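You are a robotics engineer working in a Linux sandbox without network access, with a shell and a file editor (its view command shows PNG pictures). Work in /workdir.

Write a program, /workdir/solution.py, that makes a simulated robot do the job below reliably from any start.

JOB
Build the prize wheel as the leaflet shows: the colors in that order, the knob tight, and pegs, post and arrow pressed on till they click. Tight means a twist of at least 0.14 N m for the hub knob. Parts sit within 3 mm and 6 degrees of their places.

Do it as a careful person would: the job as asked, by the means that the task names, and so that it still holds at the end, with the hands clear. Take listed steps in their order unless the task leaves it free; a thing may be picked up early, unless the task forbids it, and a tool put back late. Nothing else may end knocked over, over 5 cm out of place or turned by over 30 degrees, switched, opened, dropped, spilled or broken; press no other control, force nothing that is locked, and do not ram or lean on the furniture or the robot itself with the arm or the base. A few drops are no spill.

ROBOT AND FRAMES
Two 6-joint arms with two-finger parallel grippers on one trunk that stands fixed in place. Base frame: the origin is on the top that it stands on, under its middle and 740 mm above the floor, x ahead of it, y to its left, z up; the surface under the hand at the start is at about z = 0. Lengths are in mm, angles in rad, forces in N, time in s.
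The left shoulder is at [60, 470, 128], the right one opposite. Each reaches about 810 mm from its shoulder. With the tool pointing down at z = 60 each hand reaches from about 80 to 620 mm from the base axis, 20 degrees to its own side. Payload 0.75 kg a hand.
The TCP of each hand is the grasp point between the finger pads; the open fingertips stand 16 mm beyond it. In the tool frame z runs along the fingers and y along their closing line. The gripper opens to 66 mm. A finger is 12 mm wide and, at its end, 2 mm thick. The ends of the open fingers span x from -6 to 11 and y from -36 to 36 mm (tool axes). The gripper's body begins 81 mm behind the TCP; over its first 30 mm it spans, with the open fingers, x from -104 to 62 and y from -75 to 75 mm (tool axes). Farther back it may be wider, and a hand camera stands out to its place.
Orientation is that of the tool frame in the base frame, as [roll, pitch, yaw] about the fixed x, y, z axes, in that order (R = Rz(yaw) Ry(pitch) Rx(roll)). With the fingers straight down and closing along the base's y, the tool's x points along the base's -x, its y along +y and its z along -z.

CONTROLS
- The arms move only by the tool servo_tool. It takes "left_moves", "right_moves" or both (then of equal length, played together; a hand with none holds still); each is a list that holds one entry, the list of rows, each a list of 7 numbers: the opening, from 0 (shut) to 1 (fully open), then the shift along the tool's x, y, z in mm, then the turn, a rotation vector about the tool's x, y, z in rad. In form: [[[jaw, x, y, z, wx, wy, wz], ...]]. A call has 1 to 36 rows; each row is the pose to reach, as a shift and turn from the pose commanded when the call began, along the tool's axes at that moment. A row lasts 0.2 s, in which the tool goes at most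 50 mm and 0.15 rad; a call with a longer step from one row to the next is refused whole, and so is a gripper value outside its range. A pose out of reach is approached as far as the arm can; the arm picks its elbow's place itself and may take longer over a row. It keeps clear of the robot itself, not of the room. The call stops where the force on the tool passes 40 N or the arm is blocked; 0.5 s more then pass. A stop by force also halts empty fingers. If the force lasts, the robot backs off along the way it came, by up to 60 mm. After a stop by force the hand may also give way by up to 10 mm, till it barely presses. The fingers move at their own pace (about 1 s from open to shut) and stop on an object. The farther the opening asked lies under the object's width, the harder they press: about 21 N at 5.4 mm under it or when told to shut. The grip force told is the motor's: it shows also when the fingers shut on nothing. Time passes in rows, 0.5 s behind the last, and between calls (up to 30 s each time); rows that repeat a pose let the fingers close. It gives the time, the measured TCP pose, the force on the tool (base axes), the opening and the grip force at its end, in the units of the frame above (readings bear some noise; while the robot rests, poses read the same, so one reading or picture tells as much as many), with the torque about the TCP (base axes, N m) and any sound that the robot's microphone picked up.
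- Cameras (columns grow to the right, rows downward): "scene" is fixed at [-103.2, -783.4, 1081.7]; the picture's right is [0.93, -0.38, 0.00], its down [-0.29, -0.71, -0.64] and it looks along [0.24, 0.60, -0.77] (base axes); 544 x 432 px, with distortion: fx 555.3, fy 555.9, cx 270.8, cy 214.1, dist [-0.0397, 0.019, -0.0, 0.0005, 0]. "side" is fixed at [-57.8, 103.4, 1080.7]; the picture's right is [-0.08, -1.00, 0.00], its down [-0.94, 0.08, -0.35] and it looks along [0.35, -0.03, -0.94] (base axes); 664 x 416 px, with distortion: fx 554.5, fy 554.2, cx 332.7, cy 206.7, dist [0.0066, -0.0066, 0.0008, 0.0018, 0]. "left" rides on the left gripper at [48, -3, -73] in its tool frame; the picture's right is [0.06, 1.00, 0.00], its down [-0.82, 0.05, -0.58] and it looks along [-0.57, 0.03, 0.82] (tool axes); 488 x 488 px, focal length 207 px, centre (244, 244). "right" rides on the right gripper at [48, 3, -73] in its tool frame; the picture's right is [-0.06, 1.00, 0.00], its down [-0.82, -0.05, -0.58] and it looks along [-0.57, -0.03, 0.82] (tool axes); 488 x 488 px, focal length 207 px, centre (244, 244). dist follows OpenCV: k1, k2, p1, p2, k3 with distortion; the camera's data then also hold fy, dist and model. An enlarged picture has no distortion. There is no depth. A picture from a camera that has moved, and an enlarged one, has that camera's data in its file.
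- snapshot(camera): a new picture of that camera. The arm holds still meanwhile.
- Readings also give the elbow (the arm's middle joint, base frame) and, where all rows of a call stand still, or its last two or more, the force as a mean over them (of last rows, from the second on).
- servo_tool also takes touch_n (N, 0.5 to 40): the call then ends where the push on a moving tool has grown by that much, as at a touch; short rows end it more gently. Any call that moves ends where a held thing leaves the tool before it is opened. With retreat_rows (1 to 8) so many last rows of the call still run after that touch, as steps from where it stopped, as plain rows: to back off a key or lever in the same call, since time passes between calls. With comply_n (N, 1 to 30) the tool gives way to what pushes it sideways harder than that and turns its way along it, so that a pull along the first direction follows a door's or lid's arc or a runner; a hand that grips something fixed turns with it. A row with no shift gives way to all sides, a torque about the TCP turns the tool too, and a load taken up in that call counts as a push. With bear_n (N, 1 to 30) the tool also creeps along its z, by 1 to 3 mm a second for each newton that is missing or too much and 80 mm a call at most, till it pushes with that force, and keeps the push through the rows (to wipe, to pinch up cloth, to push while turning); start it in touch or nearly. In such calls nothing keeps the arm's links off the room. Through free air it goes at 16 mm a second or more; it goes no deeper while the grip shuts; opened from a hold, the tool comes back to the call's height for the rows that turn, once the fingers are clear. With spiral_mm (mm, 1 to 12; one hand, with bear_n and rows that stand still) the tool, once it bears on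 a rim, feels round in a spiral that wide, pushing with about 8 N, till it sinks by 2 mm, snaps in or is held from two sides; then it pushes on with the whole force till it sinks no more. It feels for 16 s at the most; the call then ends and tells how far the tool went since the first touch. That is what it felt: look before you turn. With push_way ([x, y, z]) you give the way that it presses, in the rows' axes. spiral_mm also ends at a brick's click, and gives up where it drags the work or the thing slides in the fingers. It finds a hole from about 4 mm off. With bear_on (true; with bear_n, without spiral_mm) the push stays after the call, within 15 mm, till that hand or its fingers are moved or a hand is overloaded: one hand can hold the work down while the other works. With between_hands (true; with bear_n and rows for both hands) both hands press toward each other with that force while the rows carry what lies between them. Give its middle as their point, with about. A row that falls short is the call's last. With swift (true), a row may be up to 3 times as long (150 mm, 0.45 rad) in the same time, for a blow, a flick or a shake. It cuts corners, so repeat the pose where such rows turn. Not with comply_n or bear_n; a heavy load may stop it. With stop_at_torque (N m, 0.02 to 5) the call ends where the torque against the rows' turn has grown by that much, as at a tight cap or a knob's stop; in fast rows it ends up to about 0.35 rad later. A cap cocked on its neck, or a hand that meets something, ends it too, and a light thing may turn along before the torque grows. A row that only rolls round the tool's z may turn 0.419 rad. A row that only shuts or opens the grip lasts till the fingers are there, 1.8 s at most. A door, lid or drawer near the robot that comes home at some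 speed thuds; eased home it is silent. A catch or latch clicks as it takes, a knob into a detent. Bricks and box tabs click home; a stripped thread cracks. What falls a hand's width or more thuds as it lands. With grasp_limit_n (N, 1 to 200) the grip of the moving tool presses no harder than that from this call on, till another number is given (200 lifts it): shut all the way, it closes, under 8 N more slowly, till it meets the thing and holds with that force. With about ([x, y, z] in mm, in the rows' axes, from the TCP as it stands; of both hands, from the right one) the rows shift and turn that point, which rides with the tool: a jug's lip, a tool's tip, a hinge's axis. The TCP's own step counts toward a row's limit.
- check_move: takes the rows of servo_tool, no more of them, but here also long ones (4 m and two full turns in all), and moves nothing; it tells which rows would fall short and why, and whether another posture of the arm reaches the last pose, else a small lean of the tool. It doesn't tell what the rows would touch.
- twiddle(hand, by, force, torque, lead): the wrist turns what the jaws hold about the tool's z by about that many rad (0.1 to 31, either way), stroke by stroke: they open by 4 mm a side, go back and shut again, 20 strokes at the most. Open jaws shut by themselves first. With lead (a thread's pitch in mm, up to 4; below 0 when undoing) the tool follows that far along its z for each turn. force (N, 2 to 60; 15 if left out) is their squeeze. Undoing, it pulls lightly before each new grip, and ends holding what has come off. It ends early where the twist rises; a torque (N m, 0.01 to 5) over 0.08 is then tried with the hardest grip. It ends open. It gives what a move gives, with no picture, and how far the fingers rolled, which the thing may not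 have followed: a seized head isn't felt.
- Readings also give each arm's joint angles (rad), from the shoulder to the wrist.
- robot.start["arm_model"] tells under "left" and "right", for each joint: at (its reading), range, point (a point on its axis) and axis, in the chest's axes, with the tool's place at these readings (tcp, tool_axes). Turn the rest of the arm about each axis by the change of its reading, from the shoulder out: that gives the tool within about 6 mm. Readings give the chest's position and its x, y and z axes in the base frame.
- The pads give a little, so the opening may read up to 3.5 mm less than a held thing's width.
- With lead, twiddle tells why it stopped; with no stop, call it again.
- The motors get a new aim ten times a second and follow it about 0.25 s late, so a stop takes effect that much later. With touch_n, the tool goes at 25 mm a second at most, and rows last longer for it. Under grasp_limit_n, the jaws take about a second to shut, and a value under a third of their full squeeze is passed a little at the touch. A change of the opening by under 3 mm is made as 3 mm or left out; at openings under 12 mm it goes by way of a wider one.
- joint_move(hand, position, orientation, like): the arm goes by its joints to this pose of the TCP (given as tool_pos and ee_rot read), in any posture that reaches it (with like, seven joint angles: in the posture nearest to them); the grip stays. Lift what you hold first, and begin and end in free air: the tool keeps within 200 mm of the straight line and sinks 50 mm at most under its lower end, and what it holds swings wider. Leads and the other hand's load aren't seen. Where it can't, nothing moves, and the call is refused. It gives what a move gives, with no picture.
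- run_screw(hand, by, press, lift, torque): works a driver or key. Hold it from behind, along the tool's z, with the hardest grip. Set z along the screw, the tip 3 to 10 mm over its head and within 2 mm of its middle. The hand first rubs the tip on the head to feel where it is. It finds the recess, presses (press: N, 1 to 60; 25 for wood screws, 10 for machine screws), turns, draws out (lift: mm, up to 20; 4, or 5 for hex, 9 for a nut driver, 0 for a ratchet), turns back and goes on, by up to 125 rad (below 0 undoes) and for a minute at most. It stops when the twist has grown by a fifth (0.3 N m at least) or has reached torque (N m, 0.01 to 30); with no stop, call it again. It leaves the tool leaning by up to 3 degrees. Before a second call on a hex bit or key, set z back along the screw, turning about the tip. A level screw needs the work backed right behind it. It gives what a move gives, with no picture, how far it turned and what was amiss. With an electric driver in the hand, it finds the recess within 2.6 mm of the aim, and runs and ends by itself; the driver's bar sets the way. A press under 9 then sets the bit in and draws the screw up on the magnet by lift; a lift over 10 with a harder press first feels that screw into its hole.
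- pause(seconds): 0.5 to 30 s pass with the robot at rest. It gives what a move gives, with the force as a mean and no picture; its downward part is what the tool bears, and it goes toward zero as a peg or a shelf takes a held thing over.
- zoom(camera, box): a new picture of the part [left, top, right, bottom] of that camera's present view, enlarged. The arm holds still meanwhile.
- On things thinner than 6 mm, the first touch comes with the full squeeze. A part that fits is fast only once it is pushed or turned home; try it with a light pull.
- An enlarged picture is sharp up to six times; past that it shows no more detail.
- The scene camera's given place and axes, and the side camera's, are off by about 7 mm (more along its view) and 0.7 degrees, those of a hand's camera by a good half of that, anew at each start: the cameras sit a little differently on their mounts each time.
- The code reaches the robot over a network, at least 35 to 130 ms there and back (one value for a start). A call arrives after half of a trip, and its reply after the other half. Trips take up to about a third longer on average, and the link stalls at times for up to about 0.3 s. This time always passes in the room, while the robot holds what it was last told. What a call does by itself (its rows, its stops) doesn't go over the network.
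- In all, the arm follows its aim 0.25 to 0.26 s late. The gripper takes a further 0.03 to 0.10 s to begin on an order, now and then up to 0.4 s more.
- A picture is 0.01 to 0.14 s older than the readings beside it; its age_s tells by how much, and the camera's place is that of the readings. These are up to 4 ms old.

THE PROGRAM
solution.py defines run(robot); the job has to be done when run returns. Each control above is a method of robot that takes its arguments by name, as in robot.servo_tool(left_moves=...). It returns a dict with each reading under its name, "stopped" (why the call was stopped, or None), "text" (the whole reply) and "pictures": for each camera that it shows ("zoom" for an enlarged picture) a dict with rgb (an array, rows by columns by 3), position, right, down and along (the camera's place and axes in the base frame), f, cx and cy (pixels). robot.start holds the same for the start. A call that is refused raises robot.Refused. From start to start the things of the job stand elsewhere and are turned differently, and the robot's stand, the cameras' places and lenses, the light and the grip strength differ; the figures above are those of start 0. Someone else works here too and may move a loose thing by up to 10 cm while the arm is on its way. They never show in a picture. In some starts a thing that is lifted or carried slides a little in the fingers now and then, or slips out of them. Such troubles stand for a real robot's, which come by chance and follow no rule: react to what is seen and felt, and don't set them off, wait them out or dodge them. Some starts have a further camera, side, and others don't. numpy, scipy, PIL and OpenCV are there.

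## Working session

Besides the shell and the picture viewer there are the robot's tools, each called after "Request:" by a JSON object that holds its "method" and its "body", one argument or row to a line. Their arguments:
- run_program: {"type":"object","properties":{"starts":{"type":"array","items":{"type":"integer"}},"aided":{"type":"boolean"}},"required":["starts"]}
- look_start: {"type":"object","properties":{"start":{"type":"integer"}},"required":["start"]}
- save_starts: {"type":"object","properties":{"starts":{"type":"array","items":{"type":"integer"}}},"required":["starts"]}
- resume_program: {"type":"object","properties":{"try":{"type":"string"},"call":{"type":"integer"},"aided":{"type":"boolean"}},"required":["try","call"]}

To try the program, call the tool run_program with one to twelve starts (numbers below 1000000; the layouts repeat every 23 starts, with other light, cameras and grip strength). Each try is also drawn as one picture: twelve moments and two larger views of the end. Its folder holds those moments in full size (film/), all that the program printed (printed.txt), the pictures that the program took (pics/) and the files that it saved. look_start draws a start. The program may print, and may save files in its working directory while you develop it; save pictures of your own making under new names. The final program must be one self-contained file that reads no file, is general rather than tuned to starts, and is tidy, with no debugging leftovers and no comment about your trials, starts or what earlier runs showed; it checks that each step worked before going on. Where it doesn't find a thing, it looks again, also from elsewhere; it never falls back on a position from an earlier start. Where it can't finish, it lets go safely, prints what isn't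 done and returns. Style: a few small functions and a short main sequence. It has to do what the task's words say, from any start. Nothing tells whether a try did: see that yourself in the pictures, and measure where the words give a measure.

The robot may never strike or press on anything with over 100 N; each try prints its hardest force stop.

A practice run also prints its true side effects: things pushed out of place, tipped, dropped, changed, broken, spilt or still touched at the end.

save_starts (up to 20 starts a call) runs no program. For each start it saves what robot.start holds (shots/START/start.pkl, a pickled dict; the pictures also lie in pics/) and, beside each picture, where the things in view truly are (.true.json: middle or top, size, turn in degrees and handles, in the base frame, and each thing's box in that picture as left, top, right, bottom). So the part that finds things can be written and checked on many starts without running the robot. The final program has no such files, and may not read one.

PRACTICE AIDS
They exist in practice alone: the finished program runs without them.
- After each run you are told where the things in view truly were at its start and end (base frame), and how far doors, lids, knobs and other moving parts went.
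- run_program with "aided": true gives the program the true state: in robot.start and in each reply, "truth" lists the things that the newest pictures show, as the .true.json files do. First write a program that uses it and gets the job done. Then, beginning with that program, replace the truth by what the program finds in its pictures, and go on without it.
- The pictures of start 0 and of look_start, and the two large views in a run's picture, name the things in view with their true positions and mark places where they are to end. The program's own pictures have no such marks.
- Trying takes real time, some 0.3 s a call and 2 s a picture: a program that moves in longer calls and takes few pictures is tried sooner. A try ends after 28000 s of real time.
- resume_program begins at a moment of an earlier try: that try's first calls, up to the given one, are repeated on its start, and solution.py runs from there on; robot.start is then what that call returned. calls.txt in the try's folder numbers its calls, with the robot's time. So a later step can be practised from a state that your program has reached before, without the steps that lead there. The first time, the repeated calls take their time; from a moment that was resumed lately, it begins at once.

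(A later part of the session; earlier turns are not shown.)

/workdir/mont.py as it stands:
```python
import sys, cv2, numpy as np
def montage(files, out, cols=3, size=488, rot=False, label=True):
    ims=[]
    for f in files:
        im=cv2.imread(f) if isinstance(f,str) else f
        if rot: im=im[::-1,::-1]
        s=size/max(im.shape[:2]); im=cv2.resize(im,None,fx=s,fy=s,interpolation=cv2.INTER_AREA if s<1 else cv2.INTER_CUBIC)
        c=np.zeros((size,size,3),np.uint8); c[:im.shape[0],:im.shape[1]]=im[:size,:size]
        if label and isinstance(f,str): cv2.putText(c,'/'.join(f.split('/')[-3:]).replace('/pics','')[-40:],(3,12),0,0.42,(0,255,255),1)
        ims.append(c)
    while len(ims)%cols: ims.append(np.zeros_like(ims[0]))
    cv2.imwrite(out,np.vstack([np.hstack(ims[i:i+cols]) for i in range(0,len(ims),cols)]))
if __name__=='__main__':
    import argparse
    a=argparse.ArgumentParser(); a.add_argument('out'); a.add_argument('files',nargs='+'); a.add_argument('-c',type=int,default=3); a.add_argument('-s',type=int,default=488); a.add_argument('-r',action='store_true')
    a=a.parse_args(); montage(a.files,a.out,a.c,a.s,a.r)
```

```bash
cd /workdir && cat src/c_fit.py src/e_arm.py
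```

```text
# ---------------------------------------------------------------- pictures, and fitting shapes to their edges

class View:
    """A hand camera's picture, with the camera's pose and the mask of the hand's own fingers."""

    def __init__(self, picture, arm):
        self.rgb = picture["rgb"]
        self.smooth = cv2.GaussianBlur(np.sqrt(self.rgb.astype(np.float32) + 8) * 20, (0, 0), 0.7)
        self.focal, self.centre = picture["f"], np.array([picture["cx"], picture["cy"]])
        self.arm, self.width, self.q = arm.name, arm.width, arm.q
        self.free, self.base = np.ones(self.rgb.shape[:2], np.uint8), None
        self.place(arm.model)

    @property
    def eye(self):
        return self.camera[:3, 3]

    def pixel(self, points):
        local = apply(inv(self.camera), points)
        return local[..., :2] / np.maximum(local[..., 2:], 1e-3) * self.focal + self.centre

    def on_level(self, pixels, height):
        """The points at this height that the pixels show."""
        rays = np.insert((np.asarray(pixels, float) - self.centre) / self.focal, 2, 1, -1) @ self.camera[:3, :3].T
        return self.eye + rays * ((height - self.eye[2]) / np.minimum(rays[..., 2:], -1e-3))

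    def sees(self, points):
        return self.sample(self.free, self.pixel(points)[None], cv2.BORDER_CONSTANT)[0] > 0

    def sample(self, image, pixels, border=cv2.BORDER_REPLICATE):
        grid = np.clip(pixels - 0.5, -1e4, 1e4).astype(np.float32)
        return cv2.remap(image, grid[..., 0], grid[..., 1], cv2.INTER_LINEAR, borderMode=border)

    def cover(self, mask, points, margin):
        """Takes a convex thing out of a mask, with a margin in pixels."""
        points = points[apply(inv(self.camera), points)[:, 2] > 2]
        if len(points) > 2:
            hull = cv2.convexHull(np.clip(self.pixel(points), -2e4, 2e4).astype(np.int32))
            cv2.fillConvexPoly(mask, hull, 0)
            cv2.polylines(mask, [hull], True, 0, 2 * margin)

    def place(self, model, margin=2):
        """Sets the camera's pose by an arm's model and masks the fingers."""
        tool = model.tool(self.q)
        self.camera = tool @ model.mount
        self.free[:] = 1
        for piece in finger_pieces(self.width):
            self.cover(self.free, apply(tool, piece), int(margin * self.focal / 207 + 0.5))

    def colours(self, points):
        """The colours at those of the points that are in view."""
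        return self.sample(self.rgb, self.pixel(points)[None])[0][self.sees(points)]

    def contrast(self, points):
        """How well the outline of a convex thing stands out, from 0 to 1."""
        hull = cv2.convexHull(self.pixel(points).astype(np.float32))[:, 0]
        hull = np.r_[hull, hull[:1]]
        run = np.r_[0, np.cumsum(norm(np.diff(hull, axis=0)))]
        pixels = np.stack([np.interp(np.arange(120)[None] * run[-1] / 120, run, axis) for axis in hull.T], -1)
        across = (np.roll(pixels, 1, 1) - np.roll(pixels, -1, 1))[..., ::-1] * [1, -1]
        across *= 1.5 / (norm(across)[..., None] + 1e-9)
        slopes = norm(self.sample(self.smooth, pixels + across) - self.sample(self.smooth, pixels - across))
        return (slopes / (slopes + 12)).mean()

    def edges_near(self, pixels, normals, reach):
        """The offsets along the normals, and the strengths, of the three strongest edges within reach."""
        steps = np.arange(-reach - 1.5, reach + 1.6, 0.5)
        line = pixels[:, None] + normals[:, None] * steps[:, None]
        along = normals[:, None, ::-1] * [1, -1]
        profile = sum(self.sample(self.smooth, line + along * k) for k in (-2.4, -1.2, 0, 1.2, 2.4)) / 5
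        slope = norm(profile[:, 2:] - profile[:, :-2])
        peaks = np.where((slope[:, 1:-1] >= slope[:, :-2]) & (slope[:, 1:-1] > slope[:, 2:]), slope[:, 1:-1], 0)
        best, rows = np.argsort(-peaks, 1)[:, :3], np.arange(len(pixels))[:, None]
        before, top, after = (slope[rows, best + k] for k in range(3))
        return steps[best + 2] + 0.25 * (before - after) / np.minimum(before - 2 * top + after, -1e-6), peaks[rows, best]


def visible_edges(view, shape, where, others=()):
    """Points on the edges of a shape that the view shows, and their directions, in the shape's frame."""
    eye = apply(inv(where), view.eye)
    step = max(0.7, 5 * norm(eye) / view.focal)
    points, ways = (np.concatenate(a) for a in zip(*(prism.edges(eye, step) for prism in shape)))
    seen = view.sees(apply(where, points))
    for solid, place in [(shape, where), *others]:
        back = inv(place)
        for prism in solid:
            if prism.hides and seen.any():
                seen[seen] = ~prism.blocks(apply(back, view.eye), apply(back @ where, points[seen]))
    return points[seen], ways[seen]


class Fit:
    """A fitted pose, the information on it, and the number and share of edge points that support it."""

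    def __init__(self, where, info, count, total):
        self.pose, self.info, self.count, self.total, self.share = where, info, count, total, count / max(total, 1)

    def merit(self):
        return self.count - 2 * (self.total - self.count)

    def tempered(self, expected, prior, worth):
        """The pose, counted as worth so many edge points, weighed against an expected one; None if the two clash."""
        info, step = self.info * worth / max(self.count, 1), gap(expected, self.pose)
        kept = np.linalg.solve(info + prior, info @ step)
        return nudge(expected, kept) if kept @ prior @ step < 20 else None


def belief(guess, slack, pivot):
    """The information on a guessed pose that may be off by slack: standard deviations of a nudge, or of a step in a pivot's frame."""
    lever = np.eye(6)
    if pivot is not None:
        lever[:3, 3:] = np.cross(np.eye(3), pivot[:3, 3] - guess[:3, 3]).T
        lever = np.kron(np.eye(2), pivot[:3, :3].T) @ lever
    return lever.T @ np.diag(1 / np.square(slack)) @ lever


def fit(views, shape, guess, slack, reach, others=(), pivot=None):
    """Moves a shape from its guessed pose till its edges lie on the views' edges, which are sought within reach (mm)."""
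    where, prior = guess, belief(guess, slack, pivot)
    info, count, total = np.zeros((6, 6)), 0, 0
    for shrink in (1, 0.6, 0.35, 0.2, 0.1, 0):
        found = []
        for view in views:
            points, ways = visible_edges(view, shape, where, others)
            if len(points):
                scale = view.focal / np.median(norm(apply(where, points) - view.eye))
                width = max(2.0, max(shrink * reach, 0.7) * scale)
                pixels = view.pixel(apply(where, points))
                normals = (view.pixel(apply(where, points + ways * 0.1)) - pixels)[:, ::-1] * [1, -1]
                normals /= norm(normals)[:, None] + 1e-9
                found.append((view, points, pixels, normals, width, *view.edges_near(pixels, normals, width)))
        for _ in range(4):
            info, pull, count, total = np.zeros((6, 6)), np.zeros(6), 0, 0
            for view, points, pixels, normals, width, offsets, strengths in found:
                world = apply(where, points)
                local = apply(inv(view.camera), world)
                misses = offsets - ((view.pixel(world) - pixels) * normals).sum(1)[:, None]
                weights = np.clip(strengths / 6 - 0.3, 0, 1) * np.sqrt(strengths / (strengths[:, :1] + 1e-6))
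                weights = weights / (1 + (misses / max(0.7, width / 3)) ** 2) ** 2
                pick = np.arange(len(points)), weights.argmax(1)
                slope = np.c_[normals, -(normals * local[:, :2]).sum(1) / local[:, 2]] * view.focal / local[:, 2:]
                slope = slope @ view.camera[:3, :3].T
                jacobian = np.c_[slope, np.cross(world - where[:3, 3], slope)]
                weight = weights[pick] / max(0.7, width / 3) ** 2
                info += jacobian.T @ (jacobian * weight[:, None])
                pull += jacobian.T @ (weight * misses[pick])
                count += ((abs(misses) < 0.6 * width) & (strengths > 3)).any(1).sum()
                total += len(points)
            where = nudge(where, np.linalg.solve(info + prior, pull + prior @ gap(where, guess)))
    return Fit(where, info, count, total)


def best_spin(views, solids, others, period):
    """The turn of the first solid about its z, with the other solids riding on it, that lays their edges best on the views'."""
    angles, hub = np.arange(-period / 2, period / 2, 0.004), solids[0][1]
    turns, scores = np.array([hub @ flat(0, 0, angle) @ inv(hub) for angle in angles]), np.zeros(len(angles))
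    for view, solid in itertools.product(views, solids):
        points, ways = visible_edges(view, *solid, [other for other in solids + others if other is not solid])
        if len(points):
            pixels, ahead = (view.pixel(np.array([apply(where, p) for where in turns @ solid[1]])) for p in (points, points + ways))
            across = (ahead - pixels)[..., ::-1] * [1, -1]
            across *= np.maximum(0.4, 1 / (norm(across)[..., None] + 1e-9))
            slopes = norm(view.sample(view.smooth, pixels + across) - view.sample(view.smooth, pixels - across))
            scores += (slopes / (slopes + 12)).sum(1)
    return turns[ndimage.gaussian_filter1d(scores, 1).argmax()]


def fit_part(views, kind, guess, slack, reach, others=(), pivot=None, riders=()):
    """Fits a part. A nearly round one is fitted by its round edges, spun into place with the riders on it, then fitted whole."""
    def carried(where):
        return [(solid, where @ place) for solid, place in riders]

    shape = SHAPES[kind]
    if kind in ROUND_PARTS:
        outline, period = ROUND_PARTS[kind]
        guess, reach = fit(views, outline, guess, slack, reach, [*others, *carried(guess)], pivot).pose, 1.2
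        guess = best_spin(views, [(shape, guess), *carried(guess)], list(others), period) @ guess
    return fit(views, shape, guess, slack, reach, [*others, *carried(guess)], pivot)


# ---------------------------------------------------------------- moving one arm

OPEN = 66.0
STIFFNESS = np.array([43, 265, 300, 70, 70, 10.4]) * 1000


def between(a, b, share):
    return nudge(a, gap(a, b) * share)


def eased(count):
    """Shares of a way, for so many rows, that start and end gently."""
    t = np.arange(1, count + 1) / count
    return (t + t * t * (3 - 2 * t)) / 2


def jacobian(name, q):
    return np.array([gap(forward(name, q), forward(name, q + step)) for step in np.eye(6) * 1e-4]).T * 1e4


def joint_line(name, start, end, pace):
    """Joint angles from one posture to another, by about so many mm a row."""
    length = max(norm(gap(forward(name, start), forward(name, end))[:3]), abs(end - start).max() * 350)
    return [start + (end - start) * share for share in eased(int(length / pace) + 2)]


def lag(name, q):
    """How far each joint sags beyond its command, and how far friction keeps it behind."""
    tool, heading = forward(name, q), pose(turn=Z * q[0])
    elbow = apply(pose(turn=Y * q[1]), UPPER)[0]
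    load = (0.75 * elbow + heading[:3, 0] @ (1.25 * (tool[:3, 3] - shoulder(name)) + (72 - 1.25 * HAND) * tool[:3, 2])) / 100
    wrist = np.cross(Z, tool[:3, 2]) @ (heading @ pose(turn=Y * (q[1] + q[2] - np.pi / 2)) @ pose(turn=X * q[3]))[:3, :2]
    return np.r_[0, 2.1 + 2.9 * load, 6, 6.2 * wrist, 0] / 1000, np.array([2.7, 9.4 + 1.4 * load, 7, 3, 3, 4]) / 1000


class Arm:
    """An arm, led by its joint angles so that their sag and friction can be made up for."""

    def __init__(self, robot, name):
        self.robot, self.name, self.model = robot, name, Model(name)
        self.jaw, self.clicked = OPEN, False
        self.held = self.hold = self.grasp = self.carried = None
        self.note(robot.start)
        self.aim = forward(name, self.q)
        self.relax()

    def call(self, control, **arguments):
        try:
            return getattr(self.robot, control)(**arguments)
        except self.robot.Refused as refusal:
            raise Trouble(f"{control} was refused for the {self.name} arm: {refusal}") from None

    def note(self, reply):
        turn = Rotation.from_euler("xyz", reply[self.name + "_ee_rot"]).as_rotvec()
        self.q = backward(self.name, pose(reply[self.name + "_tool_pos"], turn))
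        self.width, self.reply = reply[self.name + "_gripper_width"], reply
        self.clicked |= any(sound in str(reply.get("heard")) for sound in ("snap", "click"))
        return reply

    @property
    def tool(self):
        return self.model.tool(self.q)

    @property
    def load(self):
        """Points on the held thing, in the tool frame."""
        return np.concatenate([apply(self.carried, prism.points) for prism in self.held.shape]) if self.held else np.zeros((0, 3))

    def command(self, push=0.0):
        """The pose to command so that the joints come to their goal and the tool pushes down with so many N."""
        sag, band = lag(self.name, self.goal)
        give = -push * jacobian(self.name, self.goal)[2] / STIFFNESS if push else 0
        return forward(self.name, self.goal - sag + self.lean * band + self.trim + give)

    def relax(self):
        """Commands the pose that just holds the arm where it is."""
        self.goal, self.lean, self.trim = self.q, np.zeros(6), np.zeros(6)
        aim, like = self.command(), [float(angle) for angle in self.reply[self.name + "_joint angles"]]
        angles = Rotation.from_matrix(aim[:3, :3]).as_euler("xyz")
        try:
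            self.note(self.call("joint_move", hand=self.name, position=aim[:3, 3].tolist(), orientation=angles.tolist(), like=like))
            self.aim = aim
        except Trouble as trouble:
            print(trouble)

    def moves(self, steps):
        return {self.name + "_moves": [[[self.jaw / OPEN, *step[:3, 3].tolist(), *turn_of(step).tolist()] for step in steps]]}

    def is_allowed(self, tool, opening):
        """Whether the robot lets the hand come to a pose, opened so far; near the arm's own foot it may not."""
        inward = (shoulder(self.name) - tool[:3, 3]) * (1, 1, 0)
        if norm(inward) > 260:
            return True
        if abs(opening - self.jaw) > 6:
            self.grip(opening)
        q = self.model.joints(pose(inward / norm(inward) * 5 - Z * 5) @ tool)
        steps = [inv(self.aim) @ forward(self.name, q) for q in np.linspace(self.goal, q, 17)[1:]]
        return "16" not in self.call("check_move", **self.moves(steps))["text"].partition("fall short")[2].partition("(")[0]

    def follow(self, aims):
        """Plays commanded poses as rows."""
        rows, start = [], self.aim
        for aim in aims:
            step = gap(self.aim, aim)
            rolls = norm(step[:3]) < 1e-6 and norm(np.cross(step[3:], aim[:3, 2])) < 1e-6
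            count = int(max(norm(step[:3]) / 48, norm(step[3:]) / (0.41 if rolls else 0.14))) + 1
            rows += [between(self.aim, aim, (k + 1) / count) for k in range(count)]
            self.aim = aim
        while rows:
            steps = list(itertools.takewhile(lambda step: norm(turn_of(step)) < 2.2, inv(start) @ rows[:36]))
            start, rows = rows[len(steps) - 1], rows[len(steps):]
            reply = self.note(self.call("servo_tool", **self.moves(steps)))
            if reply["stopped"] or "out of reach" in reply["text"]:
                self.aim = forward(self.name, self.q)
                self.relax()
                raise Trouble(f"the {self.name} arm {reply['stopped'] or 'fell short'}")

    def play(self, path, rest=1, push=0.0):
        """Follows a path of joint angles, after taking up the joints' slack."""
        if any(q is None for q in path):
            raise Trouble(f"a way leads out of the {self.name} arm's reach")
        ahead = path[min(2, len(path) - 1)] - self.goal
        self.lean = np.where(abs(ahead) > 0.003, 0.7 * np.sign(ahead), self.lean)
        aims = [self.command(push)]
        for q in np.clip(path, *self.model.limits):
            self.trim *= np.exp(-abs(q - self.goal).max() / 0.3)
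            self.goal, self.lean = q, np.clip(self.lean + (q - self.goal) / 0.002, -1, 1)
            aims.append(self.command(push))
        self.follow(aims + aims[-1:] * rest)

    def glide(self, tool, pace=5.0, push=0.0):
        """Moves the tool along a straight line, by so many mm a row."""
        start = self.model.tool(self.goal)
        step = gap(start, tool)
        count = int(max(norm(step[:3]), 150 * norm(step[3:])) / pace) + 2
        self.play([self.model.joints(between(start, tool, share)) for share in eased(count)], push=push)

    def steps_to(self, tool, point):
        """The steps of shoulder and wrist that bring a point on the tool to where this pose has it, and how each moves it."""
        slopes = jacobian(self.name, self.q)[:, [1, 3, 4]]
        slopes = slopes[:3] + np.cross(slopes[3:].T, self.tool[:3, :3] @ point).T
        steps = np.linalg.solve(slopes.T @ slopes + np.eye(3) * 200, slopes.T @ (apply(tool, point) - apply(self.tool, point)))
        return steps, (slopes * steps).T

    def hover(self, tool, point, tolerance):
        """Stops a few mm over a pose and trims the wrist, so that a dip leads a point on the tool to its place there."""
        self.glide(raised(tool, 3.5), 4)
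        self.lean[:] = 0
        band, last, sunk = lag(self.name, self.q)[1][3:5] * 0.6, np.zeros(2), False
        for _ in range(24):
            steps, moves = self.steps_to(tool, point)
            depth = -moves[0, 2]
            if depth < 0.5 or (depth > 7 and not sunk):
                self.dip(min(depth - 3.5, 8))
                self.lean[:], sunk = 0, depth > 7 or sunk
            elif norm(moves[1] + moves[2]) < tolerance:
                break
            else:
                step = np.clip(steps[1:], -0.02, 0.02) * (norm(moves[1:]) > 0.2)
                way = np.where(step, np.sign(step), last)
                self.trim[3:5] += step * 0.8 + (way - last) * band
                last = way
                self.follow([self.command()] * 2)
        self.trim[3:5] -= last * band
        if depth > 12 or norm(moves[1] + moves[2]) > 3:
            raise Trouble(f"the {self.name} hand does not get to its place")
        dbg('hover', _, depth, moves[1] + moves[2])  #D

    def sink(self, tool, point):
        """Dips from a hover to its pose."""
        for least in (0, 1, 2):
            depth = (apply(self.tool, point) - apply(tool, point))[2]
            if depth > least or depth < -2:
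                self.dip(min(depth, 7) if depth > 0 else depth + 0.7)
        dbg('sink', apply(self.tool, point) - apply(tool, point))  #D

    def dip_step(self, depth):
        return np.eye(6)[1] * depth / -jacobian(self.name, self.goal)[2, 1]

    def dip(self, depth):
        """Lowers the tool a little by the shoulder alone, which keeps the other joints still."""
        step = self.dip_step(depth)
        self.play([self.goal + step * share for share in np.linspace(0, 1, int(abs(depth) / 1.5) + 2)[1:]], 2)

    def bear(self, push):
        """Pushes straight down with so many N, from the height that the tool has got to."""
        self.goal = self.goal + self.dip_step(self.model.tool(self.goal)[2, 3] - self.tool[2, 3])
        self.follow([self.command(push - 1.5)] + [self.command(push)] * 3)

    def feel(self):
        """Lets the robot feel round in a spiral, bearing down, till the held thing sinks in."""
        self.note(self.call("servo_tool", **self.moves([np.eye(4)] * 2), bear_n=3, spiral_mm=3, push_way=(-self.aim[2, :3]).tolist()))
        self.aim = forward(self.name, self.q)
        self.relax()
        self.lean[1] = 1

    def roll(self, angle, pace=0.4, push=0.0):
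        """Turns the last joint to an angle, by so many rad a row."""
        aims, start = [self.command(push)], self.goal
        for value in np.linspace(start[5], angle, int(abs(angle - start[5]) / pace) + 2)[1:]:
            self.goal = np.r_[start[:5], value]
            aims.append(self.command(push))
        self.follow(aims + aims[-1:] * 2)

    def grip(self, opening):
        self.jaw = float(np.clip(opening, 0, OPEN))
        self.follow([self.aim] * 3)

    def look(self, centre=None, size=0):
        """A picture; with a size, an enlarged one that spans so many mm around a centre."""
        if not size:
            return View(self.call("snapshot", camera=self.name)["pictures"][self.name], self)
        local = apply(inv(self.tool @ self.model.mount), centre)
        half = float(np.clip(size / 2 / local[2] * 207, 41, 240))
        middle = np.clip(local[:2] / local[2] * 207 + 244, half, 488 - half)
        corners = np.r_[middle - half, middle + half].round().astype(int).tolist()
        return View(self.call("zoom", camera=self.name, box=corners)["pictures"]["zoom"], self)
```

```bash
cd /workdir && ls runs/053_start102; for d in runs/*/; do if [ -f $d/dbg.txt ]; then grep -H "left the tool" $d/dbg.txt | grep -v TEXT | cut -d: -f1 | uniq -c; fi; done | head -50; sed -n 40,70p lab/lib.py; cat lab/show.py
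```

```text
calls.txt
ck_211.pkl
ck_243.pkl
ck_267.pkl
ck_395.pkl
ck_414.pkl
ck_442.pkl
ck_470.pkl
ck_498.pkl
ck_517.pkl
ck_78.pkl
ck_97.pkl
dbg.txt
film
film.png
fits.pks
log.pks
pics
printed.txt
solution.py
      1 runs/030_start1//dbg.txt
      1 runs/037_start8//dbg.txt
      1 runs/038_start28//dbg.txt
      3 runs/038_start33//dbg.txt
      1 runs/041_start27//dbg.txt
      1 runs/041_start34//dbg.txt
      2 runs/042_start32//dbg.txt
      1 runs/042_start46//dbg.txt
      1 runs/042_start57//dbg.txt
      3 runs/043_start74//dbg.txt
      1 runs/043_start76//dbg.txt
      1 runs/043_start79//dbg.txt
      1 runs/046_start18//dbg.txt
      2 runs/046_start22//dbg.txt
      1 runs/046_start39//dbg.txt
      1 runs/052_start100//dbg.txt
      1 runs/052_start102//dbg.txt
      1 runs/052_start22//dbg.txt
      1 runs/053_start101//dbg.txt
      1 runs/053_start102//dbg.txt
      1 runs/053_start109//dbg.txt
    with open(path,'rb') as f:
        while True:
            try: yield pickle.load(f)
            except EOFError: return
def rundir(run): return sorted(glob.glob('/workdir/runs/%s*'%run))[0]
def newlog(run): return {c:(m,a,r) for c,m,a,r in stream(rundir(run)+'/log.pks')}
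def pic(r): return r['pictures'].get('zoom') or list(r['pictures'].values())[0]
def fitviews(run,calls=None,kind=None):
    log=newlog(run)
    for d in stream(rundir(run)+'/fits.pks'):
        if (calls is None or d['call'] in calls) and kind in (None,d['kind']) and log[d['call']][0] in('zoom','snapshot'):
            m,a,r=log[d['call']]; v=View(pic(r),a['camera'],d['width']); v.camera=d['camera']; v.free=np.unpackbits(d['free'])[:v.free.size].reshape(v.free.shape)
            d['others']=[(SHAPES[k],w) for k,w in d['others'] if k]; yield v,d
def ck(run,call=None):
    fs=sorted(glob.glob(rundir(run)+'/ck_*.pkl'),key=lambda f:int(f.split('_')[-1][:-4]))
    return pickle.load(open(fs[0] if call is None else rundir(run)+'/ck_%d.pkl'%call,'rb'))
def models_of(run):
    M={}
    for a in ck(run)['arms']: M[a['name']]=Model(a['name']); M[a['name']].errors=a['errors']; M[a['name']].longer=a.get('longer',1.5)
    return M
def qread(n,r): return backward(n,pose(r[n+'_tool_pos'],Rotation.from_euler('xyz',r[n+'_ee_rot']).as_rotvec()))
def offline(run,call):
    st=ck(run,call); b=Bench.__new__(Bench); b.colours,b.leaflet,b.views=st['colours'],(leaflet_steps(424),st['leaflet']),[]; b.home=st.get('home')
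    b.things=[Thing(t['kind'],t['place']) for t in st['things']]; b.arms=[]
    for t,d in zip(b.things,st['things']): vars(t).update(d); t.parent=None if d['parent'] is None else b.things[d['parent']]; t.seat=t.seat and (b.things[t.seat[0]],t.seat[1])
    for d in st['arms']:
        a=Arm.__new__(Arm); vars(a).update(d); a.model=Model(a.name); a.model.errors=d['errors']; a.model.longer=d.get('longer',1.5); a.held=None if d['held'] is None else b.things[d['held']]; b.arms.append(a)
    return b
"""show.py run call call ... : pictures with the fitted edges"""
from lib import *
run=sys.argv[1]; calls=[int(c) for c in sys.argv[2:] if c.isdigit()]; log=newlog(run); F={}
if os.path.exists(rundir(run)+'/fits.pks'):
    for v,d in fitviews(run,calls): F.setdefault(d['call'],[]).append((v,d))
ims=[]
for c in calls:
    if c in F and '-n' not in sys.argv:
        v=F[c][0][0]; im=draw(v,[(SHAPES[d['kind']],d['pose'],d['others']) for _,d in F[c]],1.0 if len(calls)>4 else 1.5); m=cv2.resize(v.free,im.shape[1::-1])==0; im[m]=im[m]*0.7+np.array([60,0,0])
    else: im=np.ascontiguousarray(pic(log[c][2])['rgb'][...,::-1])
    cv2.putText(im,str(c),(4,16),0,0.6,(0,255,255),2); ims.append(im)
n=len(ims); montage(ims,'/workdir/tmp/a.png',min(n,3) if n!=4 else 2,488 if n>4 or n==3 else 600)
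```

```bash
cd /workdir && for d in runs/*/; do if [ -f $d/dbg.txt ] && grep -q "left the tool" $d/dbg.txt; then echo "== $d"; awk '/ plan /{p=$0} / TROUBLE.*left the tool/{print "   ", p; n=0; f=1; next} f&&/examine|found again|lost/{print "        ", $0; if(++n>=2)f=0}' $d/dbg.txt | cut -c1-120; fi; done
```

```text
== runs/030_start1/
     581 plan peg left 10 1.9 
          619 examine peg 0 0.0 [0. 0. 0. 0. 0. 0.]
          669 found again peg [342.72 191.31   0.  ] [349.06 219.12   6.52] 0.76
== runs/036_start4/
== runs/037_start8/
     876 plan peg right 35 3.4 
          904 examine peg 131 0.98 [ 0.34  0.12 -0.43  0.   -0.    0.01]
          907 examine peg 91 0.98 [-0.73 -1.4  -0.24 -0.   -0.   -0.01]
== runs/038_start28/
     774 plan peg right 5 1.5 
          927 examine peg 26 0.62 [-0.12  6.22  0.33  0.07 -0.06 -0.01]
          929 found again? peg [228.14 -70.16] [247.87 -51.93  55.49] 0.88
== runs/038_start33/
     585 plan yellow wedge right 139 9.8 ('RELAY', array([ 360.05, -420.  ]))
          621 examine yellow wedge 16 0.12 [-0.28 -0.1   0.06  0.    0.    0.03]
          623 found again? yellow wedge [  36.04 -343.27] [  38.4  -311.64    7.04] 1.0
     625 plan orange wedge right 4 6.9 ('RELAY', array([120.  ,  29.95]))
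          659 examine orange wedge 179 0.99 [-2.85 -7.53  1.14  0.   -0.01  0.19]
          662 examine red wedge 212 1.0 [-0.86 -0.63 -0.45  0.   -0.   -0.  ]
     717 plan green wedge right 20 6.8 ('RELAY', array([120.03,  30.04]))
          750 examine green wedge 177 0.93 [-0.71 -1.14 -0.32 -0.    0.    0.05]
          803 examine yellow wedge 161 0.99 [ 0.12 -0.1   0.26 -0.    0.   -0.  ]
== runs/041_start27/
     532 plan red wedge right 37 5.4 ('RELAY', array([179.95,  60.  ]))
          569 examine red wedge 21 0.16 [-3.28 -5.16 -0.02 -0.   -0.    0.02]
          571 found again? red wedge [ 124.7  -309.99] [ 148.32 -305.9     7.02] 1.0
== runs/041_start34/
    1217 plan peg left 11 4.4 
         1271 examine peg 3 0.05 [-0.71 -0.84 -0.06  0.02 -0.04 -0.02]
         1273 found again? peg [304.43 119.97] [360.23  80.36  59.34] 0.75
== runs/042_start32/
     229 plan disc left 140 0.0 
          262 examine disc 576 0.93 [-2.33 -0.14  0.14 -0.   -0.   -0.01]
          264 examine disc 615 0.94 [ 0.2   0.25  0.09 -0.    0.   -0.  ]
     777 plan peg left 10 1.7 
          809 examine peg 1 0.01 [ 17.29 -12.35   0.     0.    -0.     3.14]
          829 examine peg 1 0.01 [ 14.43 -15.93  -0.    -0.     0.     3.11]
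== runs/042_start46/
     805 plan peg right 30 6.6 ('RELAY', array([ 425.47, -324.5 ]))
          844 examine peg 126 0.96 [-3.9   5.52 -0.46 -0.    0.   -0.02]
          847 examine peg 100 1.0 [ 0.44  0.28 -0.66 -0.    0.    0.02]
== runs/042_start57/
     984 plan peg right 12 7.7 
         1036 examine peg 15 0.41 [-2.83  6.15 -0.51  0.   -0.01  0.03]
         1038 found again? peg [450.22   2.53] [528.66  29.23   6.52] 0.89
== runs/043_start74/
     342 plan orange wedge left 10 0.7 
          375 examine orange wedge 197 0.98 [-0.27  1.07  0.47  0.   -0.   -0.02]
          378 examine yellow wedge 203 0.95 [-0.16 -0.03  0.56 -0.    0.    0.01]
     487 plan green wedge right 9 1.4 
          517 examine green wedge 33 0.26 [ 1.31 -6.1   0.02 -0.   -0.   -0.1 ]
          519 found again? green wedge [ 350.95 -251.31] [ 363.05 -232.46    7.11] 0.95
     729 plan peg right 10 1.8 
          762 examine peg 0 0.0 [-3.23 -4.84 -0.   -0.   -0.    0.02]
          764 found again? peg [ 489.79 -324.21] [ 493.51 -278.53    6.48] 0.9
== runs/043_start76/
      71 plan peg right 50 4.7 ('RELAY', array([ 455.47, -324.5 ]))
          104 examine peg 68 0.47 [-18.09 -10.28  -0.02   0.     0.     3.12]
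          106 found again? peg [458.75 -35.42] [456.39 -44.23   6.47] 0.9
== runs/043_start79/
     587 plan yellow wedge right 139 9.7 ('RELAY', array([ 375.05, -360.  ]))
          622 examine yellow wedge 14 0.11 [-0.39  0.3  -0.07 -0.   -0.    0.  ]
          624 found again? yellow wedge [  34.43 -339.03] [  -8.68 -317.44    6.97] 0.94
== runs/046_start18/
      74 plan bearing left 156 0.8 
          106 examine bearing 197 0.98 [-4.12  0.4  -0.08  0.   -0.    0.  ]
          108 examine bearing 244 1.0 [ 0.63 -0.31 -0.46  0.    0.    0.  ]
== runs/046_start22/
      89 plan bearing left 133 0.0 
          122 examine bearing 162 0.85 [-7.31 -2.75 -0.19 -0.   -0.   -0.  ]
          124 examine bearing 215 0.98 [-0.08 -1.05 -0.36 -0.    0.    0.  ]
     796 plan peg right 40 3.1 
          831 examine peg 0 0.0 [ 0.17 -0.08  0.    0.    0.    0.  ]
          835 found again? peg [ 420.04 -113.48] [399.58  23.76   6.41] 0.91
== runs/046_start39/
     205 plan disc left 133 0.0 
          243 examine disc 555 0.98 [-0.73  0.96  0.68 -0.    0.    0.01]
          245 examine disc 623 0.98 [-0.11  0.24 -0.44 -0.   -0.   -0.  ]
== runs/052_start100/
     908 plan peg right 0 2.4 
          942 examine peg 2 0.02 [ 2.68  4.94 -0.   -0.   -0.   -0.04]
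          944 found again? peg [ 404.01 -296.95] [ 316.96 -318.1    11.  ] 0.97
== runs/052_start102/
     409 plan orange wedge right 4 6.9 ('RELAY', array([120.  ,  29.95]))
          443 examine orange wedge 98 0.44 [ 2.09 -6.64 -0.1  -0.   -0.    0.08]
          445 found again? orange wedge [ 587.34 -319.68] [ 600.09 -318.88    7.09] 0.91
== runs/052_start22/
     682 plan peg right 5 2.3 
          723 examine peg 52 0.57 [  3.5  -13.16  -0.22  -0.    -0.    -0.31]
          725 found again? peg [ 490.9  -154.77] [ 495.42 -164.99    6.49] 0.8
== runs/053_start101/
     234 plan disc left 147 0.0 
          266 examine disc 542 0.95 [-1.7   0.04  0.37 -0.   -0.    0.02]
          268 examine disc 625 0.96 [ 0.01  0.4   0.5  -0.   -0.01 -0.  ]
== runs/053_start102/
     504 plan yellow wedge right 139 9.7 ('RELAY', array([ 360.05, -345.  ]))
          539 examine yellow wedge 52 0.31 [ 7.51  0.61 -0.18 -0.    0.    0.03]
          548 found again? yellow wedge [  34.79 -340.95] [358.07  28.02  59.73] 0.95
== runs/053_start109/
     613 plan blue wedge right 10 0.8 
          648 examine blue wedge 188 0.93 [ 0.33  6.22 -0.71  0.    0.    0.07]
          650 examine blue wedge 206 1.0 [-0.49 -0.66  0.49 -0.   -0.    0.  ]
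```

```bash
cd /workdir && for d in runs/*/; do if [ -f $d/dbg.txt ]; then awk -v d=$d '/ plan .* wedge /{ if ($6+0>=14) {p=$0; f=1; next} else f=0} f&&/ grip /{g=$0} f&&/ hold |TROUBLE/{print d, p, "|", g, "|", $0; f=0}' $d/dbg.txt | sed 's/  */ /g; s/(.RELAY.*\]))//' | cut -c1-170; fi; done | sort -k7,7n | tail -70
```

```text
runs/052_start19/ 602 plan red wedge right 39 5.4  | 614 grip 49.9 33.3 | 616 hold red wedge 136 1.0 [-0.05 0.22 -0.12 0. 0. -0. ] 49.9 
runs/053_start19/ 571 plan red wedge right 39 5.4  | 586 grip 49.9 32.6 | 588 hold red wedge 137 1.0 [-0.07 0.26 0.07 0. 0. -0. ] 49.9 
runs/030_start3/ 445 plan green wedge right 40 7.8  | 461 grip 0.0 23.7 | 462 TROUBLE the fingers missed the green wedge
runs/038_start33/ 905 plan green wedge left 42 6.2  | 914 grip 50.0 32.6 | 916 hold green wedge 179 0.95 [-0.5 0.53 0.29 -0. -0.01 -0. ] 50.0 
runs/042_start56/ 88 plan blue wedge right 43 6.0  | 99 grip 50.8 28.4 | 101 hold blue wedge 208 0.99 [-1.54 0.7 -0.33 0. -0. 0. ] 50.8 
runs/030_start3/ 380 plan green wedge right 45 6.6  | 398 grip 0.0 24.3 | 399 TROUBLE the fingers missed the green wedge
runs/030_start3/ 403 plan green wedge right 46 7.4  | 418 grip 0.0 23.6 | 419 TROUBLE the fingers missed the green wedge
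runs/053_start109/ 513 plan red wedge right 46 6.8  | 522 grip 50.1 26.2 | 524 hold red wedge 142 0.97 [ 0.96 0.1 -0.16 0.01 0. 0.01] 50.1 
runs/030_start3/ 491 plan green wedge right 88 9.4  | 503 grip 0.0 26.0 | 504 TROUBLE the fingers missed the green wedge
runs/038_start33/ 80 plan blue wedge right 98 4.8  | 89 grip 50.7 33.2 | 91 hold blue wedge 138 0.99 [ 0.76 -0.47 -0.42 0. -0. 0. ] 50.7 
runs/043_start79/ 695 plan yellow wedge right 98 5.5  | 706 grip 50.8 33.2 | 708 hold yellow wedge 131 0.94 [-0.22 -0.41 0.07 0. -0. 0.01] 50.8 
runs/043_start79/ 78 plan blue wedge right 98 4.8  | 88 grip 50.8 32.7 | 90 hold blue wedge 138 1.0 [-0.57 -0.43 -0.12 0. -0. 0.01] 50.8 
runs/052_start102/ 73 plan blue wedge right 98 4.8  | 84 grip 50.8 33.2 | 86 hold blue wedge 187 0.94 [ 0.19 -0.59 -0.47 -0. -0. 0.01] 50.8 
runs/053_start102/ 78 plan blue wedge right 98 4.8  | 89 grip 50.8 32.9 | 91 hold blue wedge 187 0.94 [-0.18 -0.65 -0.22 -0. -0. -0. ] 50.8 
runs/030_start1/ 447 plan orange wedge right 99 4.3  | 459 grip 50.0 32.8 | 461 hold orange wedge 179 0.9 [ 0.27 -0.16 0.1 0. -0.01 0.01] 50.0
runs/036_start2/ 412 plan green wedge right 99 4.3  | 424 grip 49.9 24.4 | 426 hold green wedge 194 0.97 [ 0.95 -0.93 -0.96 -0. 0. 0. ] 49.9
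runs/036_start2/ 545 plan purple wedge right 99 4.5  | 556 grip 49.9 23.8 | 558 hold purple wedge 202 1.0 [ 1.7 -0.96 -1.03 -0. -0. 0.01] 49.9
runs/037_start0/ 646 plan orange wedge right 99 4.4  | 655 grip 50.1 21.0 | 657 hold orange wedge 191 0.99 [ 1.04 -0.2 -0.4 -0. -0. 0. ] 50.1 
runs/037_start8/ 532 plan blue wedge right 99 5.1  | 542 grip 50.0 25.2 | 544 hold blue wedge 193 0.99 [-0.36 0.13 -0.16 -0. -0. 0.01] 50.0 
runs/038_start24/ 403 plan orange wedge right 99 4.3  | 412 grip 49.9 24.9 | 414 hold orange wedge 191 1.0 [-0.73 -0.1 -0.42 -0. 0. 0.01] 49.9 
runs/038_start24/ 508 plan green wedge right 99 4.4  | 517 grip 49.9 24.8 | 519 hold green wedge 181 0.92 [-0.15 -0.38 -0.62 -0.01 0.01 -0. ] 49.9 
runs/041_start25/ 372 plan green wedge right 99 4.3  | 383 grip 49.8 33.0 | 385 hold green wedge 169 0.88 [-0.57 -0.27 -0.04 0. -0. -0.01] 49.8 
runs/041_start25/ 602 plan purple wedge right 99 4.5  | 612 grip 49.8 33.4 | 614 hold purple wedge 193 0.99 [ 0.33 0.2 -0.25 0. -0. 0. ] 49.8 
runs/041_start27/ 338 plan green wedge right 99 5.3  | 354 grip 49.8 32.5 | 356 hold green wedge 184 0.96 [ 0.73 -0.24 -0.16 -0. 0.01 0. ] 49.8 
runs/041_start27/ 394 plan orange wedge right 99 4.3  | 404 grip 49.8 32.7 | 406 hold orange wedge 170 0.89 [ 0.53 0.22 -0.29 0.01 -0.01 0. ] 49.8 
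runs/042_start31/ 352 plan blue wedge right 99 5.0  | 361 grip 49.9 32.5 | 363 hold blue wedge 192 1.0 [ 0.16 -0.41 -0.41 0. -0.01 -0. ] 49.9 
runs/042_start46/ 602 plan orange wedge right 99 4.3  | 613 grip 49.9 29.0 | 615 hold orange wedge 186 0.98 [-0.53 -0.21 -0.25 0. -0. -0. ] 49.9 
runs/043_start69/ 555 plan orange wedge right 99 4.4  | 566 grip 49.9 29.2 | 568 hold orange wedge 183 0.95 [ 0.06 -0.16 0.18 0. -0. -0. ] 49.9 
runs/043_start70/ 538 plan green wedge right 99 4.3  | 549 grip 49.9 33.2 | 551 hold green wedge 186 0.98 [-0.02 -0.3 -0.12 -0. -0. 0. ] 49.9 
runs/043_start70/ 613 plan orange wedge right 99 4.3  | 624 grip 49.9 32.4 | 626 hold orange wedge 191 0.99 [ 0.13 -0.24 -0.01 -0. -0. 0. ] 49.9 
runs/043_start71/ 379 plan green wedge right 99 4.3  | 389 grip 49.7 32.9 | 391 hold green wedge 181 0.96 [-0.08 -0.27 0.27 0. -0. 0. ] 49.7 
runs/043_start71/ 512 plan purple wedge right 99 4.5  | 523 grip 49.7 32.7 | 525 hold purple wedge 189 0.99 [ 0.27 -0.03 -0.17 -0. -0. 0. ] 49.7 
runs/046_start17/ 398 plan green wedge right 99 4.9  | 413 grip 49.9 32.5 | 415 hold green wedge 188 0.97 [ 0.58 -0.21 -0.31 -0. -0. 0. ] 49.9 
runs/046_start20/ 415 plan orange wedge right 99 4.3  | 426 grip 49.9 29.1 | 428 hold orange wedge 134 1.0 [ 0.08 0.25 -0.29 0. -0. 0.01] 49.9 
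runs/046_start20/ 495 plan green wedge right 99 4.2  | 504 grip 50.0 29.0 | 506 hold green wedge 189 1.0 [ 0.09 0.09 -0.07 -0. 0. -0. ] 50.0 
runs/046_start22/ 334 plan purple wedge right 99 4.4  | 346 grip 50.0 32.9 | 348 hold purple wedge 178 0.94 [ 0.34 0.13 -0.25 -0. 0. 0. ] 50.0 
runs/046_start22/ 443 plan orange wedge right 99 4.3  | 454 grip 50.0 33.4 | 456 hold orange wedge 179 0.94 [ 0.06 0.27 -0.15 -0. 0. -0. ] 50.0 
runs/046_start37/ 442 plan green wedge right 99 4.3  | 452 grip 49.8 31.0 | 454 hold green wedge 194 1.0 [ 0.71 -0.35 -0.27 0. -0. 0.01] 49.8 
runs/046_start38/ 442 plan orange wedge right 99 4.4  | 451 grip 50.0 33.4 | 453 hold orange wedge 190 0.98 [ 0.23 -0.28 -0.13 0. -0. 0. ] 49.9 
runs/046_start39/ 502 plan green wedge right 99 4.3  | 511 grip 50.0 24.3 | 513 hold green wedge 193 1.0 [ 3.49 -0.87 1.1 0.01 -0.01 0.02] 49.8 SLID
runs/046_start39/ 547 plan orange wedge right 99 4.2  | 557 grip 49.8 25.0 | 559 hold orange wedge 179 0.95 [-0.21 -0.31 0.23 0. -0.01 0. ] 49.8 
runs/046_start39/ 601 plan purple wedge right 99 4.2  | 611 grip 49.8 24.8 | 613 hold purple wedge 187 0.98 [ 0.63 -0.45 -0.31 -0. 0. 0.01] 49.8 
runs/046_start44/ 429 plan purple wedge right 99 4.4  | 444 grip 49.9 32.5 | 446 hold purple wedge 171 0.9 [ 0.04 -1.32 0.61 0.01 -0.01 0.02] 49.9 
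runs/052_start100/ 432 plan blue wedge right 99 5.1  | 442 grip 49.9 33.2 | 444 hold blue wedge 189 0.99 [-0.31 -0.42 0.14 0. -0. 0. ] 49.9 
runs/052_start106/ 450 plan green wedge right 99 4.3  | 460 grip 49.8 31.4 | 462 hold green wedge 183 0.96 [ 0.07 -0.55 -0.14 -0. 0. 0. ] 49.8 
runs/052_start17/ 372 plan green wedge right 99 5.0  | 381 grip 49.9 32.4 | 383 hold green wedge 179 0.95 [ 0.12 -0.39 0.21 -0. 0. -0.01] 49.9 
runs/052_start20/ 409 plan orange wedge right 99 4.3  | 418 grip 49.9 28.6 | 420 hold orange wedge 133 1.0 [-0.01 -0.66 0.18 0. -0. 0. ] 49.9 
runs/052_start20/ 512 plan green wedge right 99 4.2  | 524 grip 50.0 29.3 | 526 hold green wedge 190 1.0 [ 0.37 -0.67 0.05 -0. 0. 0. ] 50.0 
runs/052_start22/ 351 plan purple wedge right 99 4.4  | 366 grip 50.0 33.0 | 368 hold purple wedge 178 0.94 [-0.08 0.28 0.09 -0. 0. 0. ] 50.0 
runs/052_start22/ 406 plan orange wedge right 99 4.3  | 418 grip 50.0 33.5 | 420 hold orange wedge 170 0.9 [-0.39 0.46 0.45 0. -0.01 0.01] 50.0 
runs/053_start108/ 461 plan purple wedge right 99 4.2  | 472 grip 49.9 26.1 | 474 hold purple wedge 186 0.97 [ 0.13 -0.47 -0.27 -0. 0. 0. ] 49.9 
runs/053_start108/ 532 plan green wedge right 99 4.3  | 543 grip 50.0 26.2 | 545 hold green wedge 188 0.98 [-0.01 -0.28 -0.07 -0. -0. -0. ] 50.0 
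runs/053_start108/ 582 plan orange wedge right 99 4.2  | 592 grip 50.0 25.7 | 594 hold orange wedge 187 0.99 [-0.14 -0.32 0.08 -0. 0. -0. ] 50.0 
runs/053_start109/ 370 plan green wedge right 99 5.1  | 381 grip 49.9 26.0 | 383 hold green wedge 187 0.97 [-0.09 -0.49 -0.1 -0. 0. 0. ] 49.9 
runs/053_start20/ 387 plan orange wedge right 99 4.3  | 401 grip 49.9 28.9 | 403 hold orange wedge 132 1.0 [ 0.17 -0.52 -0.07 0. -0. 0.01] 49.9 
runs/053_start20/ 524 plan green wedge right 99 4.2  | 534 grip 49.9 29.2 | 536 hold green wedge 190 1.0 [ 0.4 -0.51 0.04 -0. 0. 0.01] 49.9 
runs/053_start22/ 299 plan purple wedge right 99 4.4  | 313 grip 50.0 33.2 | 315 hold purple wedge 180 0.95 [ 0.02 0.18 0.07 -0. 0. 0. ] 50.0 
runs/053_start22/ 377 plan orange wedge right 99 4.3  | 387 grip 49.8 33.0 | 389 hold orange wedge 178 0.94 [-0.33 0.33 -0.13 -0. 0.01 0.01] 49.8 
runs/052_start102/ 723 plan orange wedge right 100 8.1  | 734 grip 51.0 32.7 | 736 hold orange wedge 197 0.99 [-0.37 0.19 -0.12 0. -0. -0. ] 51.0 
runs/038_start33/ 801 plan yellow wedge right 101 6.1  | 810 grip 50.3 33.4 | 812 hold yellow wedge 140 1.0 [-0.48 -0.57 -0.78 -0. 0. 0. ] 50.3 
runs/046_start19/ 449 plan orange wedge right 101 8.2  | 457 grip 50.6 33.5 | 459 hold orange wedge 140 1.0 [-0.07 -0.55 0.09 0. 0. -0. ] 50.6 
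runs/052_start19/ 428 plan orange wedge right 101 8.2  | 436 grip 50.6 33.1 | 438 hold orange wedge 139 0.99 [-0.13 -0.54 -0.05 -0. -0. 0.01] 50.6 
runs/053_start111/ 367 plan orange wedge right 101 8.3  | | 382 TROUBLE there is no room for the orange wedge
runs/053_start19/ 367 plan orange wedge right 101 8.3  | 378 grip 50.4 33.0 | 380 hold orange wedge 138 0.99 [-0.07 -0.69 0.05 0. -0. 0. ] 50.4 
runs/036_start6/ 392 plan green wedge right 120 4.4  | 403 grip 50.2 24.4 | 405 hold green wedge 188 1.0 [-0.17 -0.17 -0.13 0.01 -0.02 -0. ] 50.2
runs/041_start29/ 485 plan green wedge right 120 4.4  | 495 grip 49.9 33.4 | 497 hold green wedge 182 0.97 [-0.1 0.06 -1.04 0. -0.01 0. ] 49.9 
runs/043_start75/ 533 plan green wedge right 120 4.4  | 544 grip 50.0 32.7 | 546 hold green wedge 184 1.0 [-0.11 0.05 0.01 -0. -0. 0. ] 50.0 
runs/038_start33/ 585 plan yellow wedge right 139 9.8  | 597 grip 50.3 32.9 | 599 TROUBLE the right arm stopped in row 11 (right hand): the held thing left the tool; the 
runs/043_start79/ 587 plan yellow wedge right 139 9.7  | 598 grip 50.2 32.1 | 600 TROUBLE the right arm stopped in row 13 (right hand): the held thing left the tool; the 
runs/053_start102/ 504 plan yellow wedge right 139 9.7  | 515 grip 50.4 33.4 | 517 TROUBLE the right arm stopped in row 10 (right hand): the held thing left the tool; the
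```

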